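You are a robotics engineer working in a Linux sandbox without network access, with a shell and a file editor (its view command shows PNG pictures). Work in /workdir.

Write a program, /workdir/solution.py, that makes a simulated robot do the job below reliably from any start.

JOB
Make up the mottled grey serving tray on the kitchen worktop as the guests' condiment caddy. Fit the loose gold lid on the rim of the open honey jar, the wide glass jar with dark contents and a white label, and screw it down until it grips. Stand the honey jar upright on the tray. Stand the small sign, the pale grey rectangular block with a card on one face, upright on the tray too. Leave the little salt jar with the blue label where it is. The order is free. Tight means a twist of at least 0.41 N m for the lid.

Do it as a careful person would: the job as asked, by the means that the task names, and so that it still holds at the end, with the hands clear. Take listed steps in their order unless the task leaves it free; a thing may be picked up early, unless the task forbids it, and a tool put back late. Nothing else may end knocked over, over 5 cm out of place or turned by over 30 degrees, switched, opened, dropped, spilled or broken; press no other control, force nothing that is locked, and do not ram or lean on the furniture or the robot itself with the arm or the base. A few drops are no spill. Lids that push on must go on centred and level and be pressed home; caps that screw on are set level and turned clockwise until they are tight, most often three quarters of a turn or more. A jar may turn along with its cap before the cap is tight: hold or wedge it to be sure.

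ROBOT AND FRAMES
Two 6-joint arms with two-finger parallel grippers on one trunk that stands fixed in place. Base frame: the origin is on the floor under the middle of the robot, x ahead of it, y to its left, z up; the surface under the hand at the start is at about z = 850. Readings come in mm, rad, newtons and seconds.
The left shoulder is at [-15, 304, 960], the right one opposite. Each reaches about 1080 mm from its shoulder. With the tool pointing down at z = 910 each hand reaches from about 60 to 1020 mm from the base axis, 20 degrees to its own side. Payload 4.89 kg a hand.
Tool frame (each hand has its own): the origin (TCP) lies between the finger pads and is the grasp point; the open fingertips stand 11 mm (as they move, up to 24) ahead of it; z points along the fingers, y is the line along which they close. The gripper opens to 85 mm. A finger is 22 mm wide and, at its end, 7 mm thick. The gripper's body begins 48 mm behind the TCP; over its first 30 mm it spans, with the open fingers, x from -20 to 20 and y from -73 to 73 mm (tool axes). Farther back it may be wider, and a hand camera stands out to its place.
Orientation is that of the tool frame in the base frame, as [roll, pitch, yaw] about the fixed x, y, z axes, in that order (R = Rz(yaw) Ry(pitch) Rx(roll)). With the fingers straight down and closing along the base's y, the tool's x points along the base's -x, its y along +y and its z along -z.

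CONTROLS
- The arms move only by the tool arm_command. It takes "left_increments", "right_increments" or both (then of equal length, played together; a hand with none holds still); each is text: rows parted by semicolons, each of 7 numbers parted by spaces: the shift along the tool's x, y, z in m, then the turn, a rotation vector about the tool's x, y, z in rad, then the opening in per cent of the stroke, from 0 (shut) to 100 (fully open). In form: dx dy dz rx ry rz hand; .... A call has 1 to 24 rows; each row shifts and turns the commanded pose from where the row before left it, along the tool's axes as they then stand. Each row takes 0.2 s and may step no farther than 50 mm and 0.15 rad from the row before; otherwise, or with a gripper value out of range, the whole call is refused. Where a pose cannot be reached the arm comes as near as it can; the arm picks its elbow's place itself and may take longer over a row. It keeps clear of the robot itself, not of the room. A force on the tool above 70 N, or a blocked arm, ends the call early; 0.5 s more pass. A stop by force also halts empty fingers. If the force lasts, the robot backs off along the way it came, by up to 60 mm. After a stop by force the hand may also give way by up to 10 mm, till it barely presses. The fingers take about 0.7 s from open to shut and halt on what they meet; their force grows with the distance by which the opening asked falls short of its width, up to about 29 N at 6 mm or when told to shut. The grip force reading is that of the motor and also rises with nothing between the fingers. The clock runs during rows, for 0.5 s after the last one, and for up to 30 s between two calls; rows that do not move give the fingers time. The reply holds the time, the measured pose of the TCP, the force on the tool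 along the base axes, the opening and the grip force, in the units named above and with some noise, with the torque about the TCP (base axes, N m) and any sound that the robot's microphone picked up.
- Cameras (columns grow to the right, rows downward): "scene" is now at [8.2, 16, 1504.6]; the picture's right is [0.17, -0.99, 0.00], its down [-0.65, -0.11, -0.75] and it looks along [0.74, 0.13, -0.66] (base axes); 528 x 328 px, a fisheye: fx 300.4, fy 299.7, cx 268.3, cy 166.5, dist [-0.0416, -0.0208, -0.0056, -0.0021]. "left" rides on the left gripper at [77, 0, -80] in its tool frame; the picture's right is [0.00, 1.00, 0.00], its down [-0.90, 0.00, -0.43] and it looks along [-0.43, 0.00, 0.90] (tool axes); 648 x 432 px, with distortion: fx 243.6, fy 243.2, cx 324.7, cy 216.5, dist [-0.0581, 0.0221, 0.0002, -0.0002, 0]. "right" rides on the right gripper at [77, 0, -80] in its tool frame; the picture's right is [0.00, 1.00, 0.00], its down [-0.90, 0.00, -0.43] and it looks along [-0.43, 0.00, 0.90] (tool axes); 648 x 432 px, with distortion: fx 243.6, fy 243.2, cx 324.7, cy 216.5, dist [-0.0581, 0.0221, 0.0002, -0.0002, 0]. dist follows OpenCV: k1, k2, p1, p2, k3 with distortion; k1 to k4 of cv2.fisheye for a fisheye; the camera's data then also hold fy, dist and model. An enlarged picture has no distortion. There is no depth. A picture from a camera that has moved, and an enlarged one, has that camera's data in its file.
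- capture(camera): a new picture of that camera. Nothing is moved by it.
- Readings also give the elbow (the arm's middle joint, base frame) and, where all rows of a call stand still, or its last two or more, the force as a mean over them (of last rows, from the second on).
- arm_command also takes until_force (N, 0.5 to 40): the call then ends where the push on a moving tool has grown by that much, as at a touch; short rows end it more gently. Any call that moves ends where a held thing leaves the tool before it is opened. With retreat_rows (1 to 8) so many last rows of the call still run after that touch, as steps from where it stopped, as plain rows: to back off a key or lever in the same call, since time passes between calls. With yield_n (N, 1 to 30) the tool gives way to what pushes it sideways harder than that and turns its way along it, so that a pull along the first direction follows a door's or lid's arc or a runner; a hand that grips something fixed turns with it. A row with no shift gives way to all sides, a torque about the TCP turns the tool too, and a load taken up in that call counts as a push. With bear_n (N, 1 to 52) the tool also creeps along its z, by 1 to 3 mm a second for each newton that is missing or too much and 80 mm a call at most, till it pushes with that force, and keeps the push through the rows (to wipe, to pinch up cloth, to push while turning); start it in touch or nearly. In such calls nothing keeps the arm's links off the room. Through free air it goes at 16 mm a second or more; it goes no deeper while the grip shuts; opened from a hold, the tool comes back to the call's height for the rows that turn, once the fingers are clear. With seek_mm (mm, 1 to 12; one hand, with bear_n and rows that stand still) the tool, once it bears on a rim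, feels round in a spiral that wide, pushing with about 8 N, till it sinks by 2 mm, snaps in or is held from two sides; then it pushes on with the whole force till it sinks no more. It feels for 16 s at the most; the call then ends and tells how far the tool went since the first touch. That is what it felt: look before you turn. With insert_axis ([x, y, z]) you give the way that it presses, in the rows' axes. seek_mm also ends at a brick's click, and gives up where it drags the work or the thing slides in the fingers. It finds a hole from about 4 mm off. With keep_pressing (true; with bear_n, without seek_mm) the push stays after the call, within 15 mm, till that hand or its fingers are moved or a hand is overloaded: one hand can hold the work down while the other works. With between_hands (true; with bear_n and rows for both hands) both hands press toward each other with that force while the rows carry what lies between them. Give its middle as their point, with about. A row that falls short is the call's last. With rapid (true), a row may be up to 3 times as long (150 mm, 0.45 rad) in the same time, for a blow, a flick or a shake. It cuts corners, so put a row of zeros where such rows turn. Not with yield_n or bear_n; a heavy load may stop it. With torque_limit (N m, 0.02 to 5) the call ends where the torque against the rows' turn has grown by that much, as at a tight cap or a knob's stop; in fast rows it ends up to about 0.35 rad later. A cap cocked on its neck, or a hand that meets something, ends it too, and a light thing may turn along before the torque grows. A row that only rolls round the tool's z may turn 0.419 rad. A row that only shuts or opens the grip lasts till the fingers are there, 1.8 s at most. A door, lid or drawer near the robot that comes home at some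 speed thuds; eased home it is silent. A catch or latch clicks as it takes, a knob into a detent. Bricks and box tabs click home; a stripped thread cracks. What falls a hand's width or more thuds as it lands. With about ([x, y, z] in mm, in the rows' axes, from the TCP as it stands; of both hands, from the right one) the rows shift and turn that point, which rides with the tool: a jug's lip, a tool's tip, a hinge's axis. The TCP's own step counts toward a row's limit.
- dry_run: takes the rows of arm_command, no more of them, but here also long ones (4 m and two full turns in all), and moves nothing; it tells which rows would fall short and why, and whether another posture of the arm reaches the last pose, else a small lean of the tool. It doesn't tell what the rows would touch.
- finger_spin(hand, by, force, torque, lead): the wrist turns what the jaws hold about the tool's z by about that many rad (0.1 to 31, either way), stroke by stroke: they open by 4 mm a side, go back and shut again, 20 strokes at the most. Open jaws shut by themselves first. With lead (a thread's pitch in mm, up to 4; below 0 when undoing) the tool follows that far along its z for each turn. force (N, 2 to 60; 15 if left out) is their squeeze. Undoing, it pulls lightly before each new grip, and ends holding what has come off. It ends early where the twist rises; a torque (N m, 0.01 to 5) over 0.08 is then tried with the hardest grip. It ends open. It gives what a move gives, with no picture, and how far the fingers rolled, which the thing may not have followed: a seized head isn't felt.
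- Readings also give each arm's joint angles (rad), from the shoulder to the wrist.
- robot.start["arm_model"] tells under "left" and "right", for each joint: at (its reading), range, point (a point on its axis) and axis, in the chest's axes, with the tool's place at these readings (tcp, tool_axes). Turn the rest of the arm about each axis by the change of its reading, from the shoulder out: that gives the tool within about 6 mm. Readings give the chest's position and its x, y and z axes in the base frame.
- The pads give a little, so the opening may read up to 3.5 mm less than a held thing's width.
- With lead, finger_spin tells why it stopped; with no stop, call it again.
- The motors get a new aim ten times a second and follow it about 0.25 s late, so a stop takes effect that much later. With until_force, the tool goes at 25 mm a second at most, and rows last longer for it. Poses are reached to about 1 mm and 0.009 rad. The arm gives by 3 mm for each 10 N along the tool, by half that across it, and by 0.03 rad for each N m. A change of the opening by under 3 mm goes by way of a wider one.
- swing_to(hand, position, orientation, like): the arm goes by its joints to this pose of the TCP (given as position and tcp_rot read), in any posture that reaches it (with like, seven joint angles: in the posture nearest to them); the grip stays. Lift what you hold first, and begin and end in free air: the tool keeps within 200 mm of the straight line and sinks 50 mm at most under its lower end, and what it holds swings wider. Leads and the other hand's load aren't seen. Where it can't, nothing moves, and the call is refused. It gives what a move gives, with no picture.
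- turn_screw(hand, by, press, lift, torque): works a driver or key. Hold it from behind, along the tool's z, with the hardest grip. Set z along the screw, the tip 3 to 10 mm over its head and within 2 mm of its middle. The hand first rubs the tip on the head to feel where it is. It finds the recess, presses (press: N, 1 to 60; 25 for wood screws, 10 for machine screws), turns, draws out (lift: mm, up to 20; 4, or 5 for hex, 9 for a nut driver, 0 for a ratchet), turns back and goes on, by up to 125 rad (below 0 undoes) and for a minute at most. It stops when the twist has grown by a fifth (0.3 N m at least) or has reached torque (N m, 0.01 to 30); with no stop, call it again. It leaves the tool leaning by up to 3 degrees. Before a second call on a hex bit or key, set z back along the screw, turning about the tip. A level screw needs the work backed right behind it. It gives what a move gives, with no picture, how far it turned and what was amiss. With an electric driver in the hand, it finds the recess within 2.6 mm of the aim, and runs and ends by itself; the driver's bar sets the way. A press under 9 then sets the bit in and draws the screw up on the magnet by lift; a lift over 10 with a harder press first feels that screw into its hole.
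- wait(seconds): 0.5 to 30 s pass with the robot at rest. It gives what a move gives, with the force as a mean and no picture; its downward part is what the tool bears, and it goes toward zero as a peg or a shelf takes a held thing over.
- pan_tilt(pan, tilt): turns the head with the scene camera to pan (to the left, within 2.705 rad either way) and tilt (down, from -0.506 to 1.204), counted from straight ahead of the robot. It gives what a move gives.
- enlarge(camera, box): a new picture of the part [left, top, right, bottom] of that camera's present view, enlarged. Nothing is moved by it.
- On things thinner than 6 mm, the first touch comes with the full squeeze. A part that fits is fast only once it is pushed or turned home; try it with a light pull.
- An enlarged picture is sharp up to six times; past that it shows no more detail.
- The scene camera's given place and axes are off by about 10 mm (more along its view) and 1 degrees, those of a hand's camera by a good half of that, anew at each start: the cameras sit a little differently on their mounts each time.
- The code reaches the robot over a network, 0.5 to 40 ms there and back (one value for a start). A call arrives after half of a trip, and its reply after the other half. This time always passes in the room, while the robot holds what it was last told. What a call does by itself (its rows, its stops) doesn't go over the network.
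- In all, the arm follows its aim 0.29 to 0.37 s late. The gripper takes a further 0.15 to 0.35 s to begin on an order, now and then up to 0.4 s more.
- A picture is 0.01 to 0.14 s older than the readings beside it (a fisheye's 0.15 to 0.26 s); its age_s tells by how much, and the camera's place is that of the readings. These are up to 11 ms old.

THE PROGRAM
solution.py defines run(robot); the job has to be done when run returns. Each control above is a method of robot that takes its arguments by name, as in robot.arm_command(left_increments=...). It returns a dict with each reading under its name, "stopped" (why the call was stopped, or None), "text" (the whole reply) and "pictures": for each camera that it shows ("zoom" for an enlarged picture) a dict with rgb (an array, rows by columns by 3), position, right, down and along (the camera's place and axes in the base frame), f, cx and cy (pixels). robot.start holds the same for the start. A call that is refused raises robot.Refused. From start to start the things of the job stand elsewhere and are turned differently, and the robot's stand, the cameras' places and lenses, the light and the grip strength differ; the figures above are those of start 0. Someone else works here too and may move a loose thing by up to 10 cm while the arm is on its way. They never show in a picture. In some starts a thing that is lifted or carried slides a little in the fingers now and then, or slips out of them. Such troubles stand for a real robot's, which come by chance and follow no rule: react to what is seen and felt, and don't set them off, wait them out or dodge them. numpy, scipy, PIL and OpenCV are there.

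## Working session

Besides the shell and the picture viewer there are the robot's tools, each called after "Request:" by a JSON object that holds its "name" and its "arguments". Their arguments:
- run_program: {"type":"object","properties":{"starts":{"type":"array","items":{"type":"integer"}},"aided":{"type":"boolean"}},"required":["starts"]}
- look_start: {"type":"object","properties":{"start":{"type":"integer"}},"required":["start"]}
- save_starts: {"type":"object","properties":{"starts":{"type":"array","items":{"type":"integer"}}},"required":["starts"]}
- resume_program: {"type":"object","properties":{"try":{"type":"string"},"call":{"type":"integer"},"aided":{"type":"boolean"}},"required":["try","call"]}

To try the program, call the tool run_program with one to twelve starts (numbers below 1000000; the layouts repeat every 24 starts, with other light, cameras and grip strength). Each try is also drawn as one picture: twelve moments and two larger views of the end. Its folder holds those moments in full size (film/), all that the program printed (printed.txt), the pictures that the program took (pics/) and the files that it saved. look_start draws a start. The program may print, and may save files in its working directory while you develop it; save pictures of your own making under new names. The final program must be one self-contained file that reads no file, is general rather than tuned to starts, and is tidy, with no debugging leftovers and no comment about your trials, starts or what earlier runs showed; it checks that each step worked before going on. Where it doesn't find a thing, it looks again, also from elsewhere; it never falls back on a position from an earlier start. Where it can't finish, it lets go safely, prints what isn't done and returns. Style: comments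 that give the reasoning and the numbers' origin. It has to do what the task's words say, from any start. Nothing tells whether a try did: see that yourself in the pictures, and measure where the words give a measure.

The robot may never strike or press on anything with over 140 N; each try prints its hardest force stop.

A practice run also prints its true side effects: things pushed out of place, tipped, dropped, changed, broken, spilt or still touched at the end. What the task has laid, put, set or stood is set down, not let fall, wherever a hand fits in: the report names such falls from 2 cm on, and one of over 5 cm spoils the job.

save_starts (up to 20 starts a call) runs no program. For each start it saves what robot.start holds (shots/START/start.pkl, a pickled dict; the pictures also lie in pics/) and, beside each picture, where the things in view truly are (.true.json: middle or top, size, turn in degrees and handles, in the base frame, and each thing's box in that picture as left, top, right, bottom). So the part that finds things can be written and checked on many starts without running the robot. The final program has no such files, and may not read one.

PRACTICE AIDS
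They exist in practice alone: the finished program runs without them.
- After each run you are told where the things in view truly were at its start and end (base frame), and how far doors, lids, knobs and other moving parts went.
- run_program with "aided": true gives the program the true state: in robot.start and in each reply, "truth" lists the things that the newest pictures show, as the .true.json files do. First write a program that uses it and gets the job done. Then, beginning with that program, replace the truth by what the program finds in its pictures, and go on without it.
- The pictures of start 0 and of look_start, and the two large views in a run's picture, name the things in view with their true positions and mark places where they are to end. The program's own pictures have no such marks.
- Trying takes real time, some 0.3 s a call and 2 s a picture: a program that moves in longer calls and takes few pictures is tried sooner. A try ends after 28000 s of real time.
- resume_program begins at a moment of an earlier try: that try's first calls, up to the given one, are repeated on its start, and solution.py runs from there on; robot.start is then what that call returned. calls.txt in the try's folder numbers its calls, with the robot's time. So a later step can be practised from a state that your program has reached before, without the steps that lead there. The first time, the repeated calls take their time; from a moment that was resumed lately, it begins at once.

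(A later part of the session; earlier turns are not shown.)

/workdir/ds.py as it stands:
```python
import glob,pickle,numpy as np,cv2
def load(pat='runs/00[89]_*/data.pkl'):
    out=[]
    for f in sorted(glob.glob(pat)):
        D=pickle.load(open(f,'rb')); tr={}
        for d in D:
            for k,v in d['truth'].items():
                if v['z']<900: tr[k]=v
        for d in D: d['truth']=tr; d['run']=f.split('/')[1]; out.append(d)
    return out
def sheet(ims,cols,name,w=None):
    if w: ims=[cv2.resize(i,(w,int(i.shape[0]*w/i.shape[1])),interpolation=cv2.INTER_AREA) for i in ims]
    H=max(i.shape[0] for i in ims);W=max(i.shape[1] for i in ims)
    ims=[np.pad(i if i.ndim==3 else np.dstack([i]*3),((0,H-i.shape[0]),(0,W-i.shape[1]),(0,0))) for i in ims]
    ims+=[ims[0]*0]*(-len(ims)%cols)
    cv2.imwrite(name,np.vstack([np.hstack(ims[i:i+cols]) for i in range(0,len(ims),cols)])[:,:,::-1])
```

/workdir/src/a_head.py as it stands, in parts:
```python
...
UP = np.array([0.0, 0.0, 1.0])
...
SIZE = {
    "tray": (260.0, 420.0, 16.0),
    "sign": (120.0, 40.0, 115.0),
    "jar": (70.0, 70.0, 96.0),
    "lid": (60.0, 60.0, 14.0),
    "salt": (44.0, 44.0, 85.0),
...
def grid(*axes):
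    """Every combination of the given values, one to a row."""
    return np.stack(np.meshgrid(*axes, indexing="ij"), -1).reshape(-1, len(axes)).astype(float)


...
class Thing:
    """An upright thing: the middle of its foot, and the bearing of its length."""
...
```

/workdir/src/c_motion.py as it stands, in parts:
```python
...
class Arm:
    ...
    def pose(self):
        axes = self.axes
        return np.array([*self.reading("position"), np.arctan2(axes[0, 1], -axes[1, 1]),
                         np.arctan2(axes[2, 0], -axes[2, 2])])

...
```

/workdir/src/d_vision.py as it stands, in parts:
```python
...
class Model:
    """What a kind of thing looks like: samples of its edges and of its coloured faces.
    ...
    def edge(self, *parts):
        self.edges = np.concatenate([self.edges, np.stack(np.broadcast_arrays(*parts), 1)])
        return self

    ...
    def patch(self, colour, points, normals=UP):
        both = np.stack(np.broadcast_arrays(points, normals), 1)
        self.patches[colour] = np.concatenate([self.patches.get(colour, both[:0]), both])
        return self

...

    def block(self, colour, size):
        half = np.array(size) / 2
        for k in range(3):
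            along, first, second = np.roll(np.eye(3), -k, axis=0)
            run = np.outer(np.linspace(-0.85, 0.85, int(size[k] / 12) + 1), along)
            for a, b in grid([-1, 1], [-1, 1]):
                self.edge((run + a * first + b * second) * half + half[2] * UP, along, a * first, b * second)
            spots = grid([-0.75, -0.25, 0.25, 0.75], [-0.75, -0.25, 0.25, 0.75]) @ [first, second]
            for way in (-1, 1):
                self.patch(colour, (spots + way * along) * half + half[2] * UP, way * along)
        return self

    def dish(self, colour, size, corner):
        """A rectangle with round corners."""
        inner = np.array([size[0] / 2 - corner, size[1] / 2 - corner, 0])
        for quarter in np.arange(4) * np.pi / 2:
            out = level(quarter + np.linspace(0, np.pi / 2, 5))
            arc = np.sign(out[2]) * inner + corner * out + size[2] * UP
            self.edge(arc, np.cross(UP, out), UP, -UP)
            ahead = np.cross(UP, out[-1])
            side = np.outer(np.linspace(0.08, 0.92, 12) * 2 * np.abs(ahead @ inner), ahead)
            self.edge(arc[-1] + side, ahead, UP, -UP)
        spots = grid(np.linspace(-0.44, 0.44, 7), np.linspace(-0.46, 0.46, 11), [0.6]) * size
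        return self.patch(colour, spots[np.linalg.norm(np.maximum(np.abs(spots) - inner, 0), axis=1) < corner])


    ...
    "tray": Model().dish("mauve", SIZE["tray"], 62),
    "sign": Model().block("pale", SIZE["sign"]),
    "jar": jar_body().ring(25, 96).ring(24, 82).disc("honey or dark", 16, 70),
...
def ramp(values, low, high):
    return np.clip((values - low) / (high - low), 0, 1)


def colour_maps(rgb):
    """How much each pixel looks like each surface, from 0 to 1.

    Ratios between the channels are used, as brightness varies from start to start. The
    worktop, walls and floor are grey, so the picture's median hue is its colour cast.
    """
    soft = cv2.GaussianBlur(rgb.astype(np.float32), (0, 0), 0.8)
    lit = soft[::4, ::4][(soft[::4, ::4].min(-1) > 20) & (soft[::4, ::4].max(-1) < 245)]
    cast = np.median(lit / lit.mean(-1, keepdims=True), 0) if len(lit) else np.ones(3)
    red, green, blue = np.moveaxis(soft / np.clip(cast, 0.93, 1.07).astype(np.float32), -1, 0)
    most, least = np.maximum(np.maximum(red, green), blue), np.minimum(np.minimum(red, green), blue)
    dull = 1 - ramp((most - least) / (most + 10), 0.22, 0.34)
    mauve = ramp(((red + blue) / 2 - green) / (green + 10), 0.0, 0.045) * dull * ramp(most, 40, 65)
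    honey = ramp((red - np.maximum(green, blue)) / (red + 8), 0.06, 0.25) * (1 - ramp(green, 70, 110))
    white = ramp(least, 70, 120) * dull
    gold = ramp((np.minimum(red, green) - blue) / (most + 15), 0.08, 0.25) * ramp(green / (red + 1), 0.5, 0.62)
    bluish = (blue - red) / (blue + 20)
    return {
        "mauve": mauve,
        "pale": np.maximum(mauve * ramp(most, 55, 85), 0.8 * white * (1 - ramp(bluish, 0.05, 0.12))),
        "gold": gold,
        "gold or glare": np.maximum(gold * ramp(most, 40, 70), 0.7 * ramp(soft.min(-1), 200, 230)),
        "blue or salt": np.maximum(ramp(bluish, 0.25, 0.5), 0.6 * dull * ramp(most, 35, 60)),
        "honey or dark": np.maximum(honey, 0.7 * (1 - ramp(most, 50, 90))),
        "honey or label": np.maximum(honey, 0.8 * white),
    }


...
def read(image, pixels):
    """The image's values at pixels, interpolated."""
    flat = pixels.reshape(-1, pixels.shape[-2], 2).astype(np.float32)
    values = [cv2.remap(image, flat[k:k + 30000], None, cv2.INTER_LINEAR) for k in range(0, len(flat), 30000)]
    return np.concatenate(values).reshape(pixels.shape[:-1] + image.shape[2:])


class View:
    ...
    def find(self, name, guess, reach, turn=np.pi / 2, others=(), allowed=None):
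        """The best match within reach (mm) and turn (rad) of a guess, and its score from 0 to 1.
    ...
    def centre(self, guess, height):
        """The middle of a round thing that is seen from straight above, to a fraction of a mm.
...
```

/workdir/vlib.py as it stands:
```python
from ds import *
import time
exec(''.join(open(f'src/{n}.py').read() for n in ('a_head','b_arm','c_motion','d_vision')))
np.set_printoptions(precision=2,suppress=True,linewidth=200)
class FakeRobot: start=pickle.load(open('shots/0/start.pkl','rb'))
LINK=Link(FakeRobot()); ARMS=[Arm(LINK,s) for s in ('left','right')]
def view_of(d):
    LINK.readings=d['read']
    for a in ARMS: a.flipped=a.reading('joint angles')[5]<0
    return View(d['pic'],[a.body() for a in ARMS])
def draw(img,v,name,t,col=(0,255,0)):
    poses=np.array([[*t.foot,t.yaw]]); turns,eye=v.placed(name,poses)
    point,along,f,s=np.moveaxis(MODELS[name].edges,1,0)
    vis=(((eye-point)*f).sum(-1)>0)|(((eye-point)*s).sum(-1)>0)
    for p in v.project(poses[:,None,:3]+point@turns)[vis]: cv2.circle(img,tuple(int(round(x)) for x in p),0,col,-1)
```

```bash
cd /workdir && python3 - <<'EOF'
s=open('src/d_vision.py').read()
i=s.index("    def block("); j=s.index("    def dish(")
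s=s[:i]+'''    def block(self, top_colour, side_colour, size):
        half = np.array(size) / 2
        for k in range(3):
            along, first, second = np.roll(np.eye(3), -k, axis=0)
            run = np.outer(np.linspace(-0.85, 0.85, int(size[k] / 12) + 1), along)
            for a, b in grid([-1, 1], [-1, 1]):
                self.edge((run + a * first + b * second) * half + half[2] * UP, along, a * first, b * second)
            spots = grid([-0.75, -0.25, 0.25, 0.75], [-0.75, -0.25, 0.25, 0.75]) @ [first, second]
            for way in (-1, 1) if k < 2 else ():
                self.patch(side_colour, (spots + way * along) * half + half[2] * UP, way * along)
        return self.patch(top_colour, grid(np.linspace(-0.7, 0.7, 7), [-0.2, 0.2], [2]) * half)

'''+s[j:]
s=s.replace('Model().block("pale", SIZE["sign"])','Model().block("plain pale", "pale", SIZE["sign"])')
s=s.replace('''    return {
        "mauve": mauve,
        "pale": np.maximum(mauve * ramp(most, 55, 85), 0.8 * white * (1 - ramp(bluish, 0.05, 0.12))),
''','''    pale = ramp(most, 55, 85) * dull * (1 - ramp(bluish, 0.06, 0.14))
    # Brightness changes by under 0.5 % a pixel on the sign, and by 1 to 5 % on the tray.
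    shade = cv2.GaussianBlur(np.log(soft.mean(-1) + 14), (0, 0), 0.6)
    rough = cv2.medianBlur(np.hypot(cv2.Sobel(shade, -1, 1, 0), cv2.Sobel(shade, -1, 0, 1)) / 8, 5)
    return {
        "mauve": mauve,
        "pale": pale,
        "plain pale": pale * (1 - 0.8 * ramp(rough, 0.007, 0.02)),
''')
open('src/d_vision.py','w').write(s)
EOF
python3 t_sign.py zoom 350 /tmp/s.png > /tmp/a.txt & python3 t_sign.py jar_wide,sign_wide 200 /tmp/s2.png > /tmp/b.txt; wait; cat /tmp/a.txt /tmp/b.txt
```

```text
3   zoom      | 0.04 0.93 (col 1.01) / 0.35 | 0.1 0.88 (col 1.01) / 0.28
24  zoom      | 0.04 0.80 (col 0.96) / 0.29 | 0.1 0.69 (col 0.96) / 0.21
25  zoom      | 0.04 0.87 (col 1.01) / 0.47 | 0.1 0.77 (col 1.01) / 0.42
26  zoom      | 0.04 0.89 (col 0.96) / 0.39 | 0.1 0.83 (col 0.96) / 0.36
28  zoom      | 0.04 0.89 (col 0.96) / 0.38 | 0.1 0.84 (col 0.96) / 0.36
29  zoom      | 0.04 0.84 (col 0.89) / 0.47 | 0.1 0.79 (col 0.89) / 0.41
31  zoom      | 0.04 0.95 (col 1.01) / 0.46 | 0.1 0.90 (col 1.01) / 0.40
32  zoom      | 0.04 0.85 (col 0.93) / 0.22 | 0.1 0.78 (col 0.93) / 0.14
37  zoom      | 0.04 0.83 (col 0.97) / 0.45 | 0.1 0.74 (col 0.97) / 0.40
40  zoom      | 0.04 0.88 (col 0.94) / 0.55 | 0.1 0.81 (col 0.94) / 0.49
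45  zoom      | 0.04 0.77 (col 0.91) / 0.44 | 0.1 0.67 (col 0.91) / 0.42
46  zoom      | 0.04 0.73 (col 0.91) / 0.45 | 0.1 0.62 (col 0.85) / 0.39
47  zoom      | 0.04 0.00 (col 0.02) / 0.42 | 0.1 0.00 (col 0.02) / 0.37
3   jar_wide  | 0.04 0.92 (col 1.02) / 0.21 | 0.1 0.86 (col 1.02) / 0.17
3   sign_wide | 0.04 0.93 (col 1.00) / 0.19 | 0.1 0.86 (col 1.00) / 0.14
24  jar_wide  | 0.04 0.90 (col 0.99) / 0.20 | 0.1 0.78 (col 0.98) / 0.17
24  sign_wide | 0.04 0.89 (col 1.02) / 0.41 | 0.1 0.75 (col 1.02) / 0.36
25  jar_wide  | 0.04 0.13 (col 0.31) / 0.31 | 0.1 0.11 (col 0.31) / 0.22
25  sign_wide | 0.04 0.90 (col 1.02) / 0.44 | 0.1 0.79 (col 1.02) / 0.24
26  jar_wide  | 0.04 0.95 (col 1.01) / 0.22 | 0.1 0.87 (col 1.01) / 0.16
26  sign_wide | 0.04 0.99 (col 1.02) / 0.36 | 0.1 0.94 (col 1.02) / 0.31
28  jar_wide  | 0.04 0.93 (col 1.01) / 0.24 | 0.1 0.82 (col 1.01) / 0.17
28  sign_wide | 0.04 0.98 (col 1.02) / 0.30 | 0.1 0.91 (col 1.02) / 0.24
29  jar_wide  | 0.04 0.28 (col 0.59) / 0.26 | 0.1 0.24 (col 0.58) / 0.23
29  sign_wide | 0.04 0.92 (col 0.98) / 0.42 | 0.1 0.79 (col 0.98) / 0.30
31  jar_wide  | 0.04 0.00 (col 0.23) / 0.25 | 0.1 0.00 (col 0.23) / 0.18
31  sign_wide | 0.04 0.91 (col 1.01) / 0.24 | 0.1 0.83 (col 1.01) / 0.15
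32  jar_wide  | 0.04 0.94 (col 1.02) / 0.24 | 0.1 0.87 (col 1.02) / 0.21
32  sign_wide | 0.04 0.88 (col 1.02) / 0.31 | 0.1 0.82 (col 1.02) / 0.25
37  jar_wide  | 0.04 0.91 (col 1.02) / 0.30 | 0.1 0.81 (col 1.02) / 0.19
37  sign_wide | 0.04 0.96 (col 1.02) / 0.39 | 0.1 0.84 (col 1.02) / 0.35
40  jar_wide  | 0.04 0.91 (col 1.02) / 0.32 | 0.1 0.79 (col 1.02) / 0.24
40  sign_wide | 0.04 0.95 (col 1.02) / 0.33 | 0.1 0.81 (col 1.02) / 0.27
45  jar_wide  | 0.04 0.97 (col 1.01) / 0.32 | 0.1 0.89 (col 1.01) / 0.21
45  sign_wide | 0.04 0.99 (col 1.02) / 0.34 | 0.1 0.91 (col 1.02) / 0.34
46  jar_wide  | 0.04 0.42 (col 0.54) / 0.29 | 0.1 0.39 (col 0.54) / 0.24
46  sign_wide | 0.04 0.96 (col 1.02) / 0.50 | 0.1 0.85 (col 1.02) / 0.43
47  jar_wide  | 0.04 0.92 (col 1.02) / 0.22 | 0.1 0.82 (col 1.02) / 0.21
47  sign_wide | 0.04 0.95 (col 1.02) / 0.54 | 0.1 0.83 (col 1.02) / 0.34
```

```bash
cd /workdir && cat > t_centre.py <<'EOF'
from vlib import *
D=load()
for d in D:
    if d['tag']!='jar': continue
    v=view_of(d); t=Thing(**d['truth']['jar'])
    off=v.eye-t.foot
    if np.hypot(*off[:2])>25: continue
    t0=time.time(); a,s=v.find('jar',t,15); c=v.centre(a,850+85)
    arm=[x for x in ARMS if x.side==d['cam']][0]; ax=arm.axes
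    print(d['run'][9:],'off',off,f'score {s:.2f}','fit err tool',(a.foot-t.foot)@ax[:,:2],'centre err tool',(c.foot-t.foot)@ax[:,:2],f'head {np.degrees(arm.pose[3]):.0f} tilt {np.degrees(arm.pose[4]):.0f} {time.time()-t0:.2f}s')
EOF
python3 t_centre.py
```

```text
3 off [ -5.   -3.2 245.4] score 0.89 fit err tool [5.87 2.46] centre err tool [5.98 1.95] head -61 tilt -0 0.28s
3 off [  1.6  -2.8 246.5] score 0.89 fit err tool [4.34 2.24] centre err tool [4.29 2.44] head 58 tilt 10 0.17s
24 off [-15.7   6.3 297.6] score 0.89 fit err tool [ 3.35 -7.4 ] centre err tool [ 3.65 -7.77] head 148 tilt 0 0.15s
24 off [  0.   -2.5 246.9] score 0.81 fit err tool [ 4.16 -6.8 ] centre err tool [ 4.47 -7.16] head -120 tilt 0 0.15s
24 off [ -0.3  -2.9 246.5] score 0.76 fit err tool [ 4.32 -8.17] centre err tool [ 4.37 -8.38] head 58 tilt 0 0.17s
25 off [-17.9  11.8 292.5] score 0.91 fit err tool [3.31 2.63] centre err tool [4.23 2.58] head 148 tilt 0 0.15s
25 off [ -0.2   0.8 247.9] score 0.91 fit err tool [3.17 1.66] centre err tool [3.45 2.43] head -121 tilt -0 0.15s
25 off [ -1.2   2.  246.4] score 0.89 fit err tool [5.21 1.75] centre err tool [5.06 2.19] head 58 tilt 0 0.18s
26 off [ -1.6  -4.1 246.4] score 0.86 fit err tool [1.76 3.58] centre err tool [0.85 2.68] head -76 tilt -0 0.16s
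26 off [ -2.6   0.4 246.2] score 0.87 fit err tool [0.97 1.6 ] centre err tool [1.78 3.51] head 59 tilt -0 0.18s
28 off [ -9.6 -16.6 244.2] score 0.83 fit err tool [-1.91  4.13] centre err tool [-2.52  2.81] head -121 tilt -0 0.15s
28 off [ -2.1   4.3 247. ] score 0.85 fit err tool [-2.29  3.89] centre err tool [-3.14  2.88] head 58 tilt -0 0.15s
29 off [ 11.   -1.8 297.2] score 0.82 fit err tool [-1.24  0.23] centre err tool [-1.3   1.81] head 148 tilt 0 0.15s
29 off [  0.3  -0.2 245.9] score 0.82 fit err tool [-0.57  0.88] centre err tool [-1.8   1.94] head -120 tilt -0 0.16s
29 off [ -2.4   3.8 246.1] score 0.83 fit err tool [-2.6   2.47] centre err tool [-1.64  1.27] head 58 tilt -0 0.15s
31 off [ -9.5  -2.2 295.8] score 0.84 fit err tool [ 1.02 -2.32] centre err tool [ 2.69 -1.84] head 148 tilt 0 0.15s
31 off [ -0.2   6.4 248. ] score 0.84 fit err tool [ 1.8  -2.96] centre err tool [ 1.54 -1.53] head -120 tilt 0 0.15s
31 off [  1.1   2.8 245.4] score 0.84 fit err tool [ 2.72 -1.4 ] centre err tool [ 2.46 -2.77] head 58 tilt 0 0.16s
32 off [-13.5   8.7 296.6] score 0.86 fit err tool [-6.56 -4.75] centre err tool [-9.99 -5.43] head 148 tilt -0 0.15s
32 off [  1.5   0.  247. ] score 0.85 fit err tool [-10.6   -4.04] centre err tool [-9.66 -5.88] head -121 tilt 0 0.15s
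32 off [ -0.8   2.7 247. ] score 0.86 fit err tool [-9.18 -7.85] centre err tool [-8.41 -5.92] head 59 tilt 0 0.15s
37 off [  6.3  -1.3 295.5] score 0.82 fit err tool [-0.23 -3.37] centre err tool [-0.47 -2.24] head -150 tilt 0 0.15s
37 off [  2.6  -0.2 247.3] score 0.85 fit err tool [ 0.98 -5.09] centre err tool [ 0.07 -3.77] head -61 tilt -0 0.16s
37 off [  3.    2.6 246. ] score 0.82 fit err tool [ 0.77 -1.98] centre err tool [ 1.5  -2.72] head 118 tilt 0 0.15s
40 off [  2.1   0.5 245.3] score 0.88 fit err tool [-0.23  0.41] centre err tool [-1.13  0.08] head -61 tilt 0 0.15s
40 off [  3.7  -5.2 245.5] score 0.86 fit err tool [-2.18 -0.89] centre err tool [-1.27 -0.58] head 118 tilt -0 0.16s
45 off [ 19.7  14.1 295.2] score 0.89 fit err tool [-0.86  1.94] centre err tool [-2.11  1.21] head -150 tilt 0 0.15s
45 off [ -3.9  -3.7 244.7] score 0.88 fit err tool [-1.75 -0.7 ] centre err tool [-2.33 -0.28] head -61 tilt 0 0.15s
45 off [  3.1   1.4 245.4] score 0.88 fit err tool [-0.32  0.1 ] centre err tool [-0.69  0.8 ] head 118 tilt -0 0.16s
46 off [  2.1  -2.5 296.5] score 0.87 fit err tool [ 3.05 -0.14] centre err tool [ 2.63 -1.3 ] head -150 tilt -0 0.15s
46 off [ -3.   -1.5 244.5] score 0.88 fit err tool [3.73 1.02] centre err tool [2.64 0.  ] head -61 tilt 0 0.16s
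46 off [  1.2  -3.4 246.7] score 0.85 fit err tool [ 1.9  -0.59] centre err tool [ 1.13 -0.09] head 118 tilt 0 0.16s
47 off [  4.7  11.3 294.3] score 0.87 fit err tool [3.95 0.64] centre err tool [3.28 1.52] head -150 tilt 0 0.15s
47 off [  4.2   3.6 246.5] score 0.88 fit err tool [4.21 2.07] centre err tool [4.52 2.24] head -61 tilt 0 0.16s
47 off [  0.6   4.5 246.7] score 0.91 fit err tool [4.03 1.91] centre err tool [4.23 2.58] head 118 tilt 0 0.17s
```

```bash
cd /workdir && ls runs | head -50; grep -h -i -o "stop[^;]*" runs/*/printed.txt | sort | uniq -c | sort -rn | head -20; cat exp.py | head -70; tail -30 runs/007*/printed.txt | cut -c1-260
```

```text
003_start0
004_start0
005_start0
006_start0
007_start13
007_start4
008_start16
008_start3
009_start24
009_start25
009_start26
009_start28
009_start29
009_start31
009_start32
009_start37
009_start40
009_start45
009_start46
009_start47
010_start10
      5 stopped', 'text', 'time_s', 'left_position', 'left_tcp_rot', 'left_force', 'left_moment', 'left_finger_gap', 'left_grip_force', 'left_joint angles', 'left_elbow', 'right_position', 'right_tcp_rot', 'right_force', 'right_moment', 'right_finger_gap', 'right_grip_force', 'right_joint angles', 'right_elbow', "right joints allow a turn about the tool's z of", 'chest position', 'chest axes', 'head pan, tilt', 'truth', 'pictures']
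      1 stopped': None, 'text': 'right hand would fall short: row 1 (row 1: joint 3 at its end (1 is at the shoulder)
      1 stopped', 'text', 'time_s', 'left_position', 'left_tcp_rot', 'left_force', 'left_moment', 'left_finger_gap', 'left_grip_force', 'left_joint angles', 'left_elbow', 'right_position', 'right_tcp_rot', 'right_force', 'right_moment', 'right_finger_gap', 'right_grip_force', 'right_joint angles', 'right_elbow', "left joints allow a turn about the tool's z of", 'chest position', 'chest axes', 'head pan, tilt', 'truth', 'pictures']
      1 stopped', 'text', 'taken', 'truth', 'pictures']
      1 stopped in row 4 (right hand): the force on the tool changed by as much as was asked
      1 stopped in row 4 (right hand)': "the force on the tool changed by as much as was asked
def run(robot):
    link=Link(robot); arms={s:Arm(link,s) for s in ('left','right')}; th=truth_things(robot.start['truth']); out={}
    for a in arms.values(): a.travel(a.rest,[])
    for k in ('jar','salt','lid'):
        p=th[k].foot+UP*SIZE[k][2]/2
        link.call('pan_tilt',pan=float(bearing(p)),tilt=float(np.arctan2(1510-p[2],np.hypot(*p[:2]))))
        out[k]=(link.call('enlarge',camera='scene',box=[234,132,302,200])['pictures']['zoom'],vars(th[k]))
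    pickle.dump(out,open('prof.pkl','wb'))tail: option used in invalid context -- 3
```

```bash
cd /workdir && cut -c1-330 runs/006_start0/printed.txt | tail -45; grep -h "joints allow" -A1 runs/*/printed.txt | cut -c1-100 | head -5; python3 -c "
import pickle
s=pickle.load(open('shots/0/start.pkl','rb')); print({k:v for k,v in s['pictures']['left'].items() if k!='rgb'}); print(s['arm_model']['right']['range'])"
```

```text
turn t 47.8 right [716.8, -173.1, 954.6] [3.141, 0.002, 2.541] F [-0.8, -0.8, 7.8] M [0.23, 0.02, 0.04] gap 59.3 28.7  
      lid [717.0, -173.0, 943.0] 85.0 0 jar [717.0, -174.0, 898.0] -56.0 0 rel 141.0
turn t 49.3 right [717.0, -173.3, 954.4] [3.136, 0.0, 2.143] F [0.1, 0.9, 8.0] M [-0.05, -0.17, 0.12] gap 59.3 28.4  
      lid [717.0, -174.0, 943.0] 63.0 0 jar [717.0, -174.0, 898.0] -58.0 0 rel 121.0
turn t 50.8 right [717.7, -173.3, 954.5] [3.133, 0.0, 1.742] F [2.4, 0.4, 8.7] M [-0.07, -0.19, 0.13] gap 59.3 28.5  
      lid [718.0, -174.0, 943.0] 40.0 0 jar [718.0, -174.0, 898.0] -79.0 0 rel 119.0
grip t 52.9 right [717.7, -173.2, 954.5] [3.133, 0.002, 1.74] F [0.2, 0.0, 0.6] M [-0.02, 0.0, -0.01] gap 76.3 0.0  
go t 55.8 right [717.6, -174.6, 949.3] [-3.136, -0.014, 3.138] F [-0.2, -0.2, -0.2] M [0.02, -0.04, -0.01] gap 76.3 0.1  
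go t 58.1 right [717.7, -173.7, 954.4] [3.141, 0.003, -2.142] F [-0.3, 0.5, -0.5] M [0.01, 0.0, -0.02] gap 76.3 0.1  
grip t 60.3 right [717.8, -173.7, 954.6] [3.14, 0.003, -2.14] F [0.3, 0.4, 0.4] M [-0.01, 0.01, -0.03] gap 59.4 28.9  
      lid [718.0, -174.0, 943.0] 40.0 0 jar [718.0, -174.0, 898.0] -79.0 0 rel 119.0
turn t 61.8 right [718.0, -174.0, 954.6] [3.14, 0.007, -2.531] F [-1.4, -1.8, 12.1] M [-0.04, 0.09, 0.17] gap 59.4 29.1  
      lid [718.0, -174.0, 943.0] 17.0 0 jar [718.0, -174.0, 898.0] -100.0 0 rel 117.0
turn t 63.3 right [717.9, -173.8, 954.6] [3.14, 0.009, -2.934] F [-1.7, -0.5, 10.7] M [0.0, 0.04, 0.17] gap 59.4 28.7  
      lid [718.0, -174.0, 943.0] -6.0 0 jar [718.0, -174.0, 898.0] -123.0 0 rel 117.0
turn t 65.0 right [718.8, -173.9, 954.7] [3.14, 0.007, 2.944] F [0.6, 0.5, 10.9] M [-0.02, 0.02, 0.06] gap 59.4 28.8  
      lid [719.0, -174.0, 943.0] -29.0 0 jar [719.0, -174.0, 898.0] -146.0 0 rel 117.0
turn t 66.5 right [718.7, -174.0, 954.7] [3.14, 0.005, 2.55] F [1.5, 0.2, 10.8] M [-0.06, -0.12, 0.12] gap 59.4 28.9  
      lid [719.0, -174.0, 943.0] -52.0 0 jar [719.0, -174.0, 898.0] -169.0 0 rel 117.0
turn t 68.0 right [718.8, -175.3, 954.8] [3.138, 0.005, 2.147] F [1.7, -1.6, 9.8] M [-0.28, 0.13, 0.13] gap 59.4 28.6  
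      lid [719.0, -175.0, 943.0] -75.0 0 jar [719.0, -175.0, 898.0] 168.0 0 rel 117.0
turn t 69.5 right [718.2, -174.4, 954.9] [3.14, 0.0, 1.749] F [0.1, -0.5, 10.9] M [0.02, 0.13, 0.14] gap 59.4 28.7  
      lid [718.0, -174.0, 943.0] -98.0 0 jar [718.0, -174.0, 898.0] 145.0 0 rel 117.0
grip t 71.8 right [718.2, -174.4, 954.8] [3.14, 0.0, 1.745] F [0.4, 0.9, 0.2] M [-0.02, 0.0, 0.03] gap 77.2 0.1  
go t 74.5 right [718.0, -174.3, 950.5] [3.14, 0.0, 3.142] F [0.6, 0.1, 0.0] M [-0.03, 0.01, -0.02] gap 77.2 0.0  
go t 76.8 right [718.5, -174.3, 952.9] [3.138, 0.0, -2.143] F [0.4, 0.1, -0.6] M [0.04, -0.01, 0.0] gap 77.2 0.1  
grip t 79.0 right [718.4, -174.3, 953.0] [3.14, 0.002, -2.145] F [1.3, -0.3, 0.5] M [0.01, -0.03, 0.0] gap 58.5 28.4  
      lid [718.0, -174.0, 943.0] -98.0 0 jar [718.0, -174.0, 898.0] 145.0 0 rel 117.0
turn t 80.5 right [719.4, -174.0, 952.6] [-3.137, 0.014, -2.533] F [-0.4, 1.5, 22.2] M [-0.08, 0.05, 0.24] gap 58.5 27.8  
      lid [719.0, -174.0, 943.0] -120.0 0 jar [719.0, -174.0, 898.0] 124.0 0 rel 116.0
turn t 82.0 right [720.1, -173.5, 951.7] [-3.141, 0.012, -2.934] F [0.1, -0.4, 22.6] M [-0.1, -0.13, 0.23] gap 58.0 28.7  
      lid [720.0, -174.0, 943.0] -142.0 0 jar [720.0, -174.0, 898.0] 103.0 0 rel 115.0
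turn t 83.5 right [719.9, -174.2, 951.0] [3.136, 0.014, 2.948] F [1.6, -1.3, 23.6] M [-0.08, 0.03, 0.23] gap 58.0 28.6  
      lid [720.0, -174.0, 943.0] -165.0 0 jar [720.0, -174.0, 898.0] 80.0 0 rel 115.0
grip t 85.7 right [720.0, -174.2, 951.0] [3.136, 0.014, 2.948] F [-0.2, 0.5, -0.2] M [0.01, 0.03, 0.02] gap 77.4 0.0  
go t 86.8 right [718.6, -173.7, 941.8] [-3.141, -0.012, 3.131] F [-0.3, 1.1, -0.2] M [0.04, 0.01, 0.02] gap 77.4 0.1  
go t 89.1 right [719.9, -173.9, 953.9] [3.14, -0.002, -2.138] F [1.6, -0.4, 0.7] M [0.0, 0.01, 0.03] gap 77.4 0.1  
grip t 91.0 right [720.0, -174.0, 953.9] [3.138, -0.002, -2.136] F [-1.0, -0.3, -0.3] M [0.07, 0.02, 0.03] gap 59.1 28.8  
      lid [720.0, -174.0, 943.0] -165.0 0 jar [720.0, -174.0, 898.0] 80.0 0 rel 115.0
turn t 92.5 right [720.5, -173.6, 943.2] [-3.14, 0.003, -2.529] F [0.1, -0.2, 21.3] M [-0.07, 0.08, 0.26] gap 59.1 29.2  
      lid [721.0, -174.0, 943.0] 178.0 0 jar [721.0, -174.0, 898.0] 63.0 0 rel 115.0
turn t 94.0 right [721.7, -173.2, 942.0] [-3.14, 0.014, -2.927] F [-0.2, -1.1, 36.8] M [-0.08, -0.04, 0.35] gap 59.7 29.4  
      lid [722.0, -173.0, 943.0] 156.0 0 jar [722.0, -173.0, 898.0] 41.0 0 rel 115.0
turn t 95.6 right [721.8, -173.1, 939.9] [3.138, 0.01, 2.957] F [0.6, -0.1, 36.3] M [0.02, -0.03, 0.33] gap 61.4 29.3  
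      lid [722.0, -173.0, 943.0] 135.0 0 jar [722.0, -173.0, 898.0] 20.0 0 rel 115.0
real 2.94754695892334 [] ['stopped', 'text', 'time_s', 'left_position', 'left_tcp_rot', 'left_force'
time_s: 2.4
--
left joints allow a turn about the tool's z of: [2.618, -3.316]
chest position: [0.0, 0.2, 960.0]
{'position': array([ 308.9,   48. , 1305.7]), 'right': array([-9.e-04,  1.e+00, -1.e-03]), 'down': array([0.9032, 0.0012, 0.4292]), 'along': array([ 4.292e-01, -5.000e-04, -9.032e-01]), 'f': 243.6, 'cx': 324.7, 'cy': 216.5, 'fy': 243.2, 'dist': array([-0.0581,  0.0221,  0.0002, -0.0002,  0.    ]), 'model': 'radial', 'age_s': 0.035}
[[-2.96706, 2.96706], [-1.65806, 1.95477], [0.0, 0.0], [0.03491, 2.86234], [-1.15192, 4.76475], [-2.96706, 2.96706], [-3.05433, 3.05433]]
```

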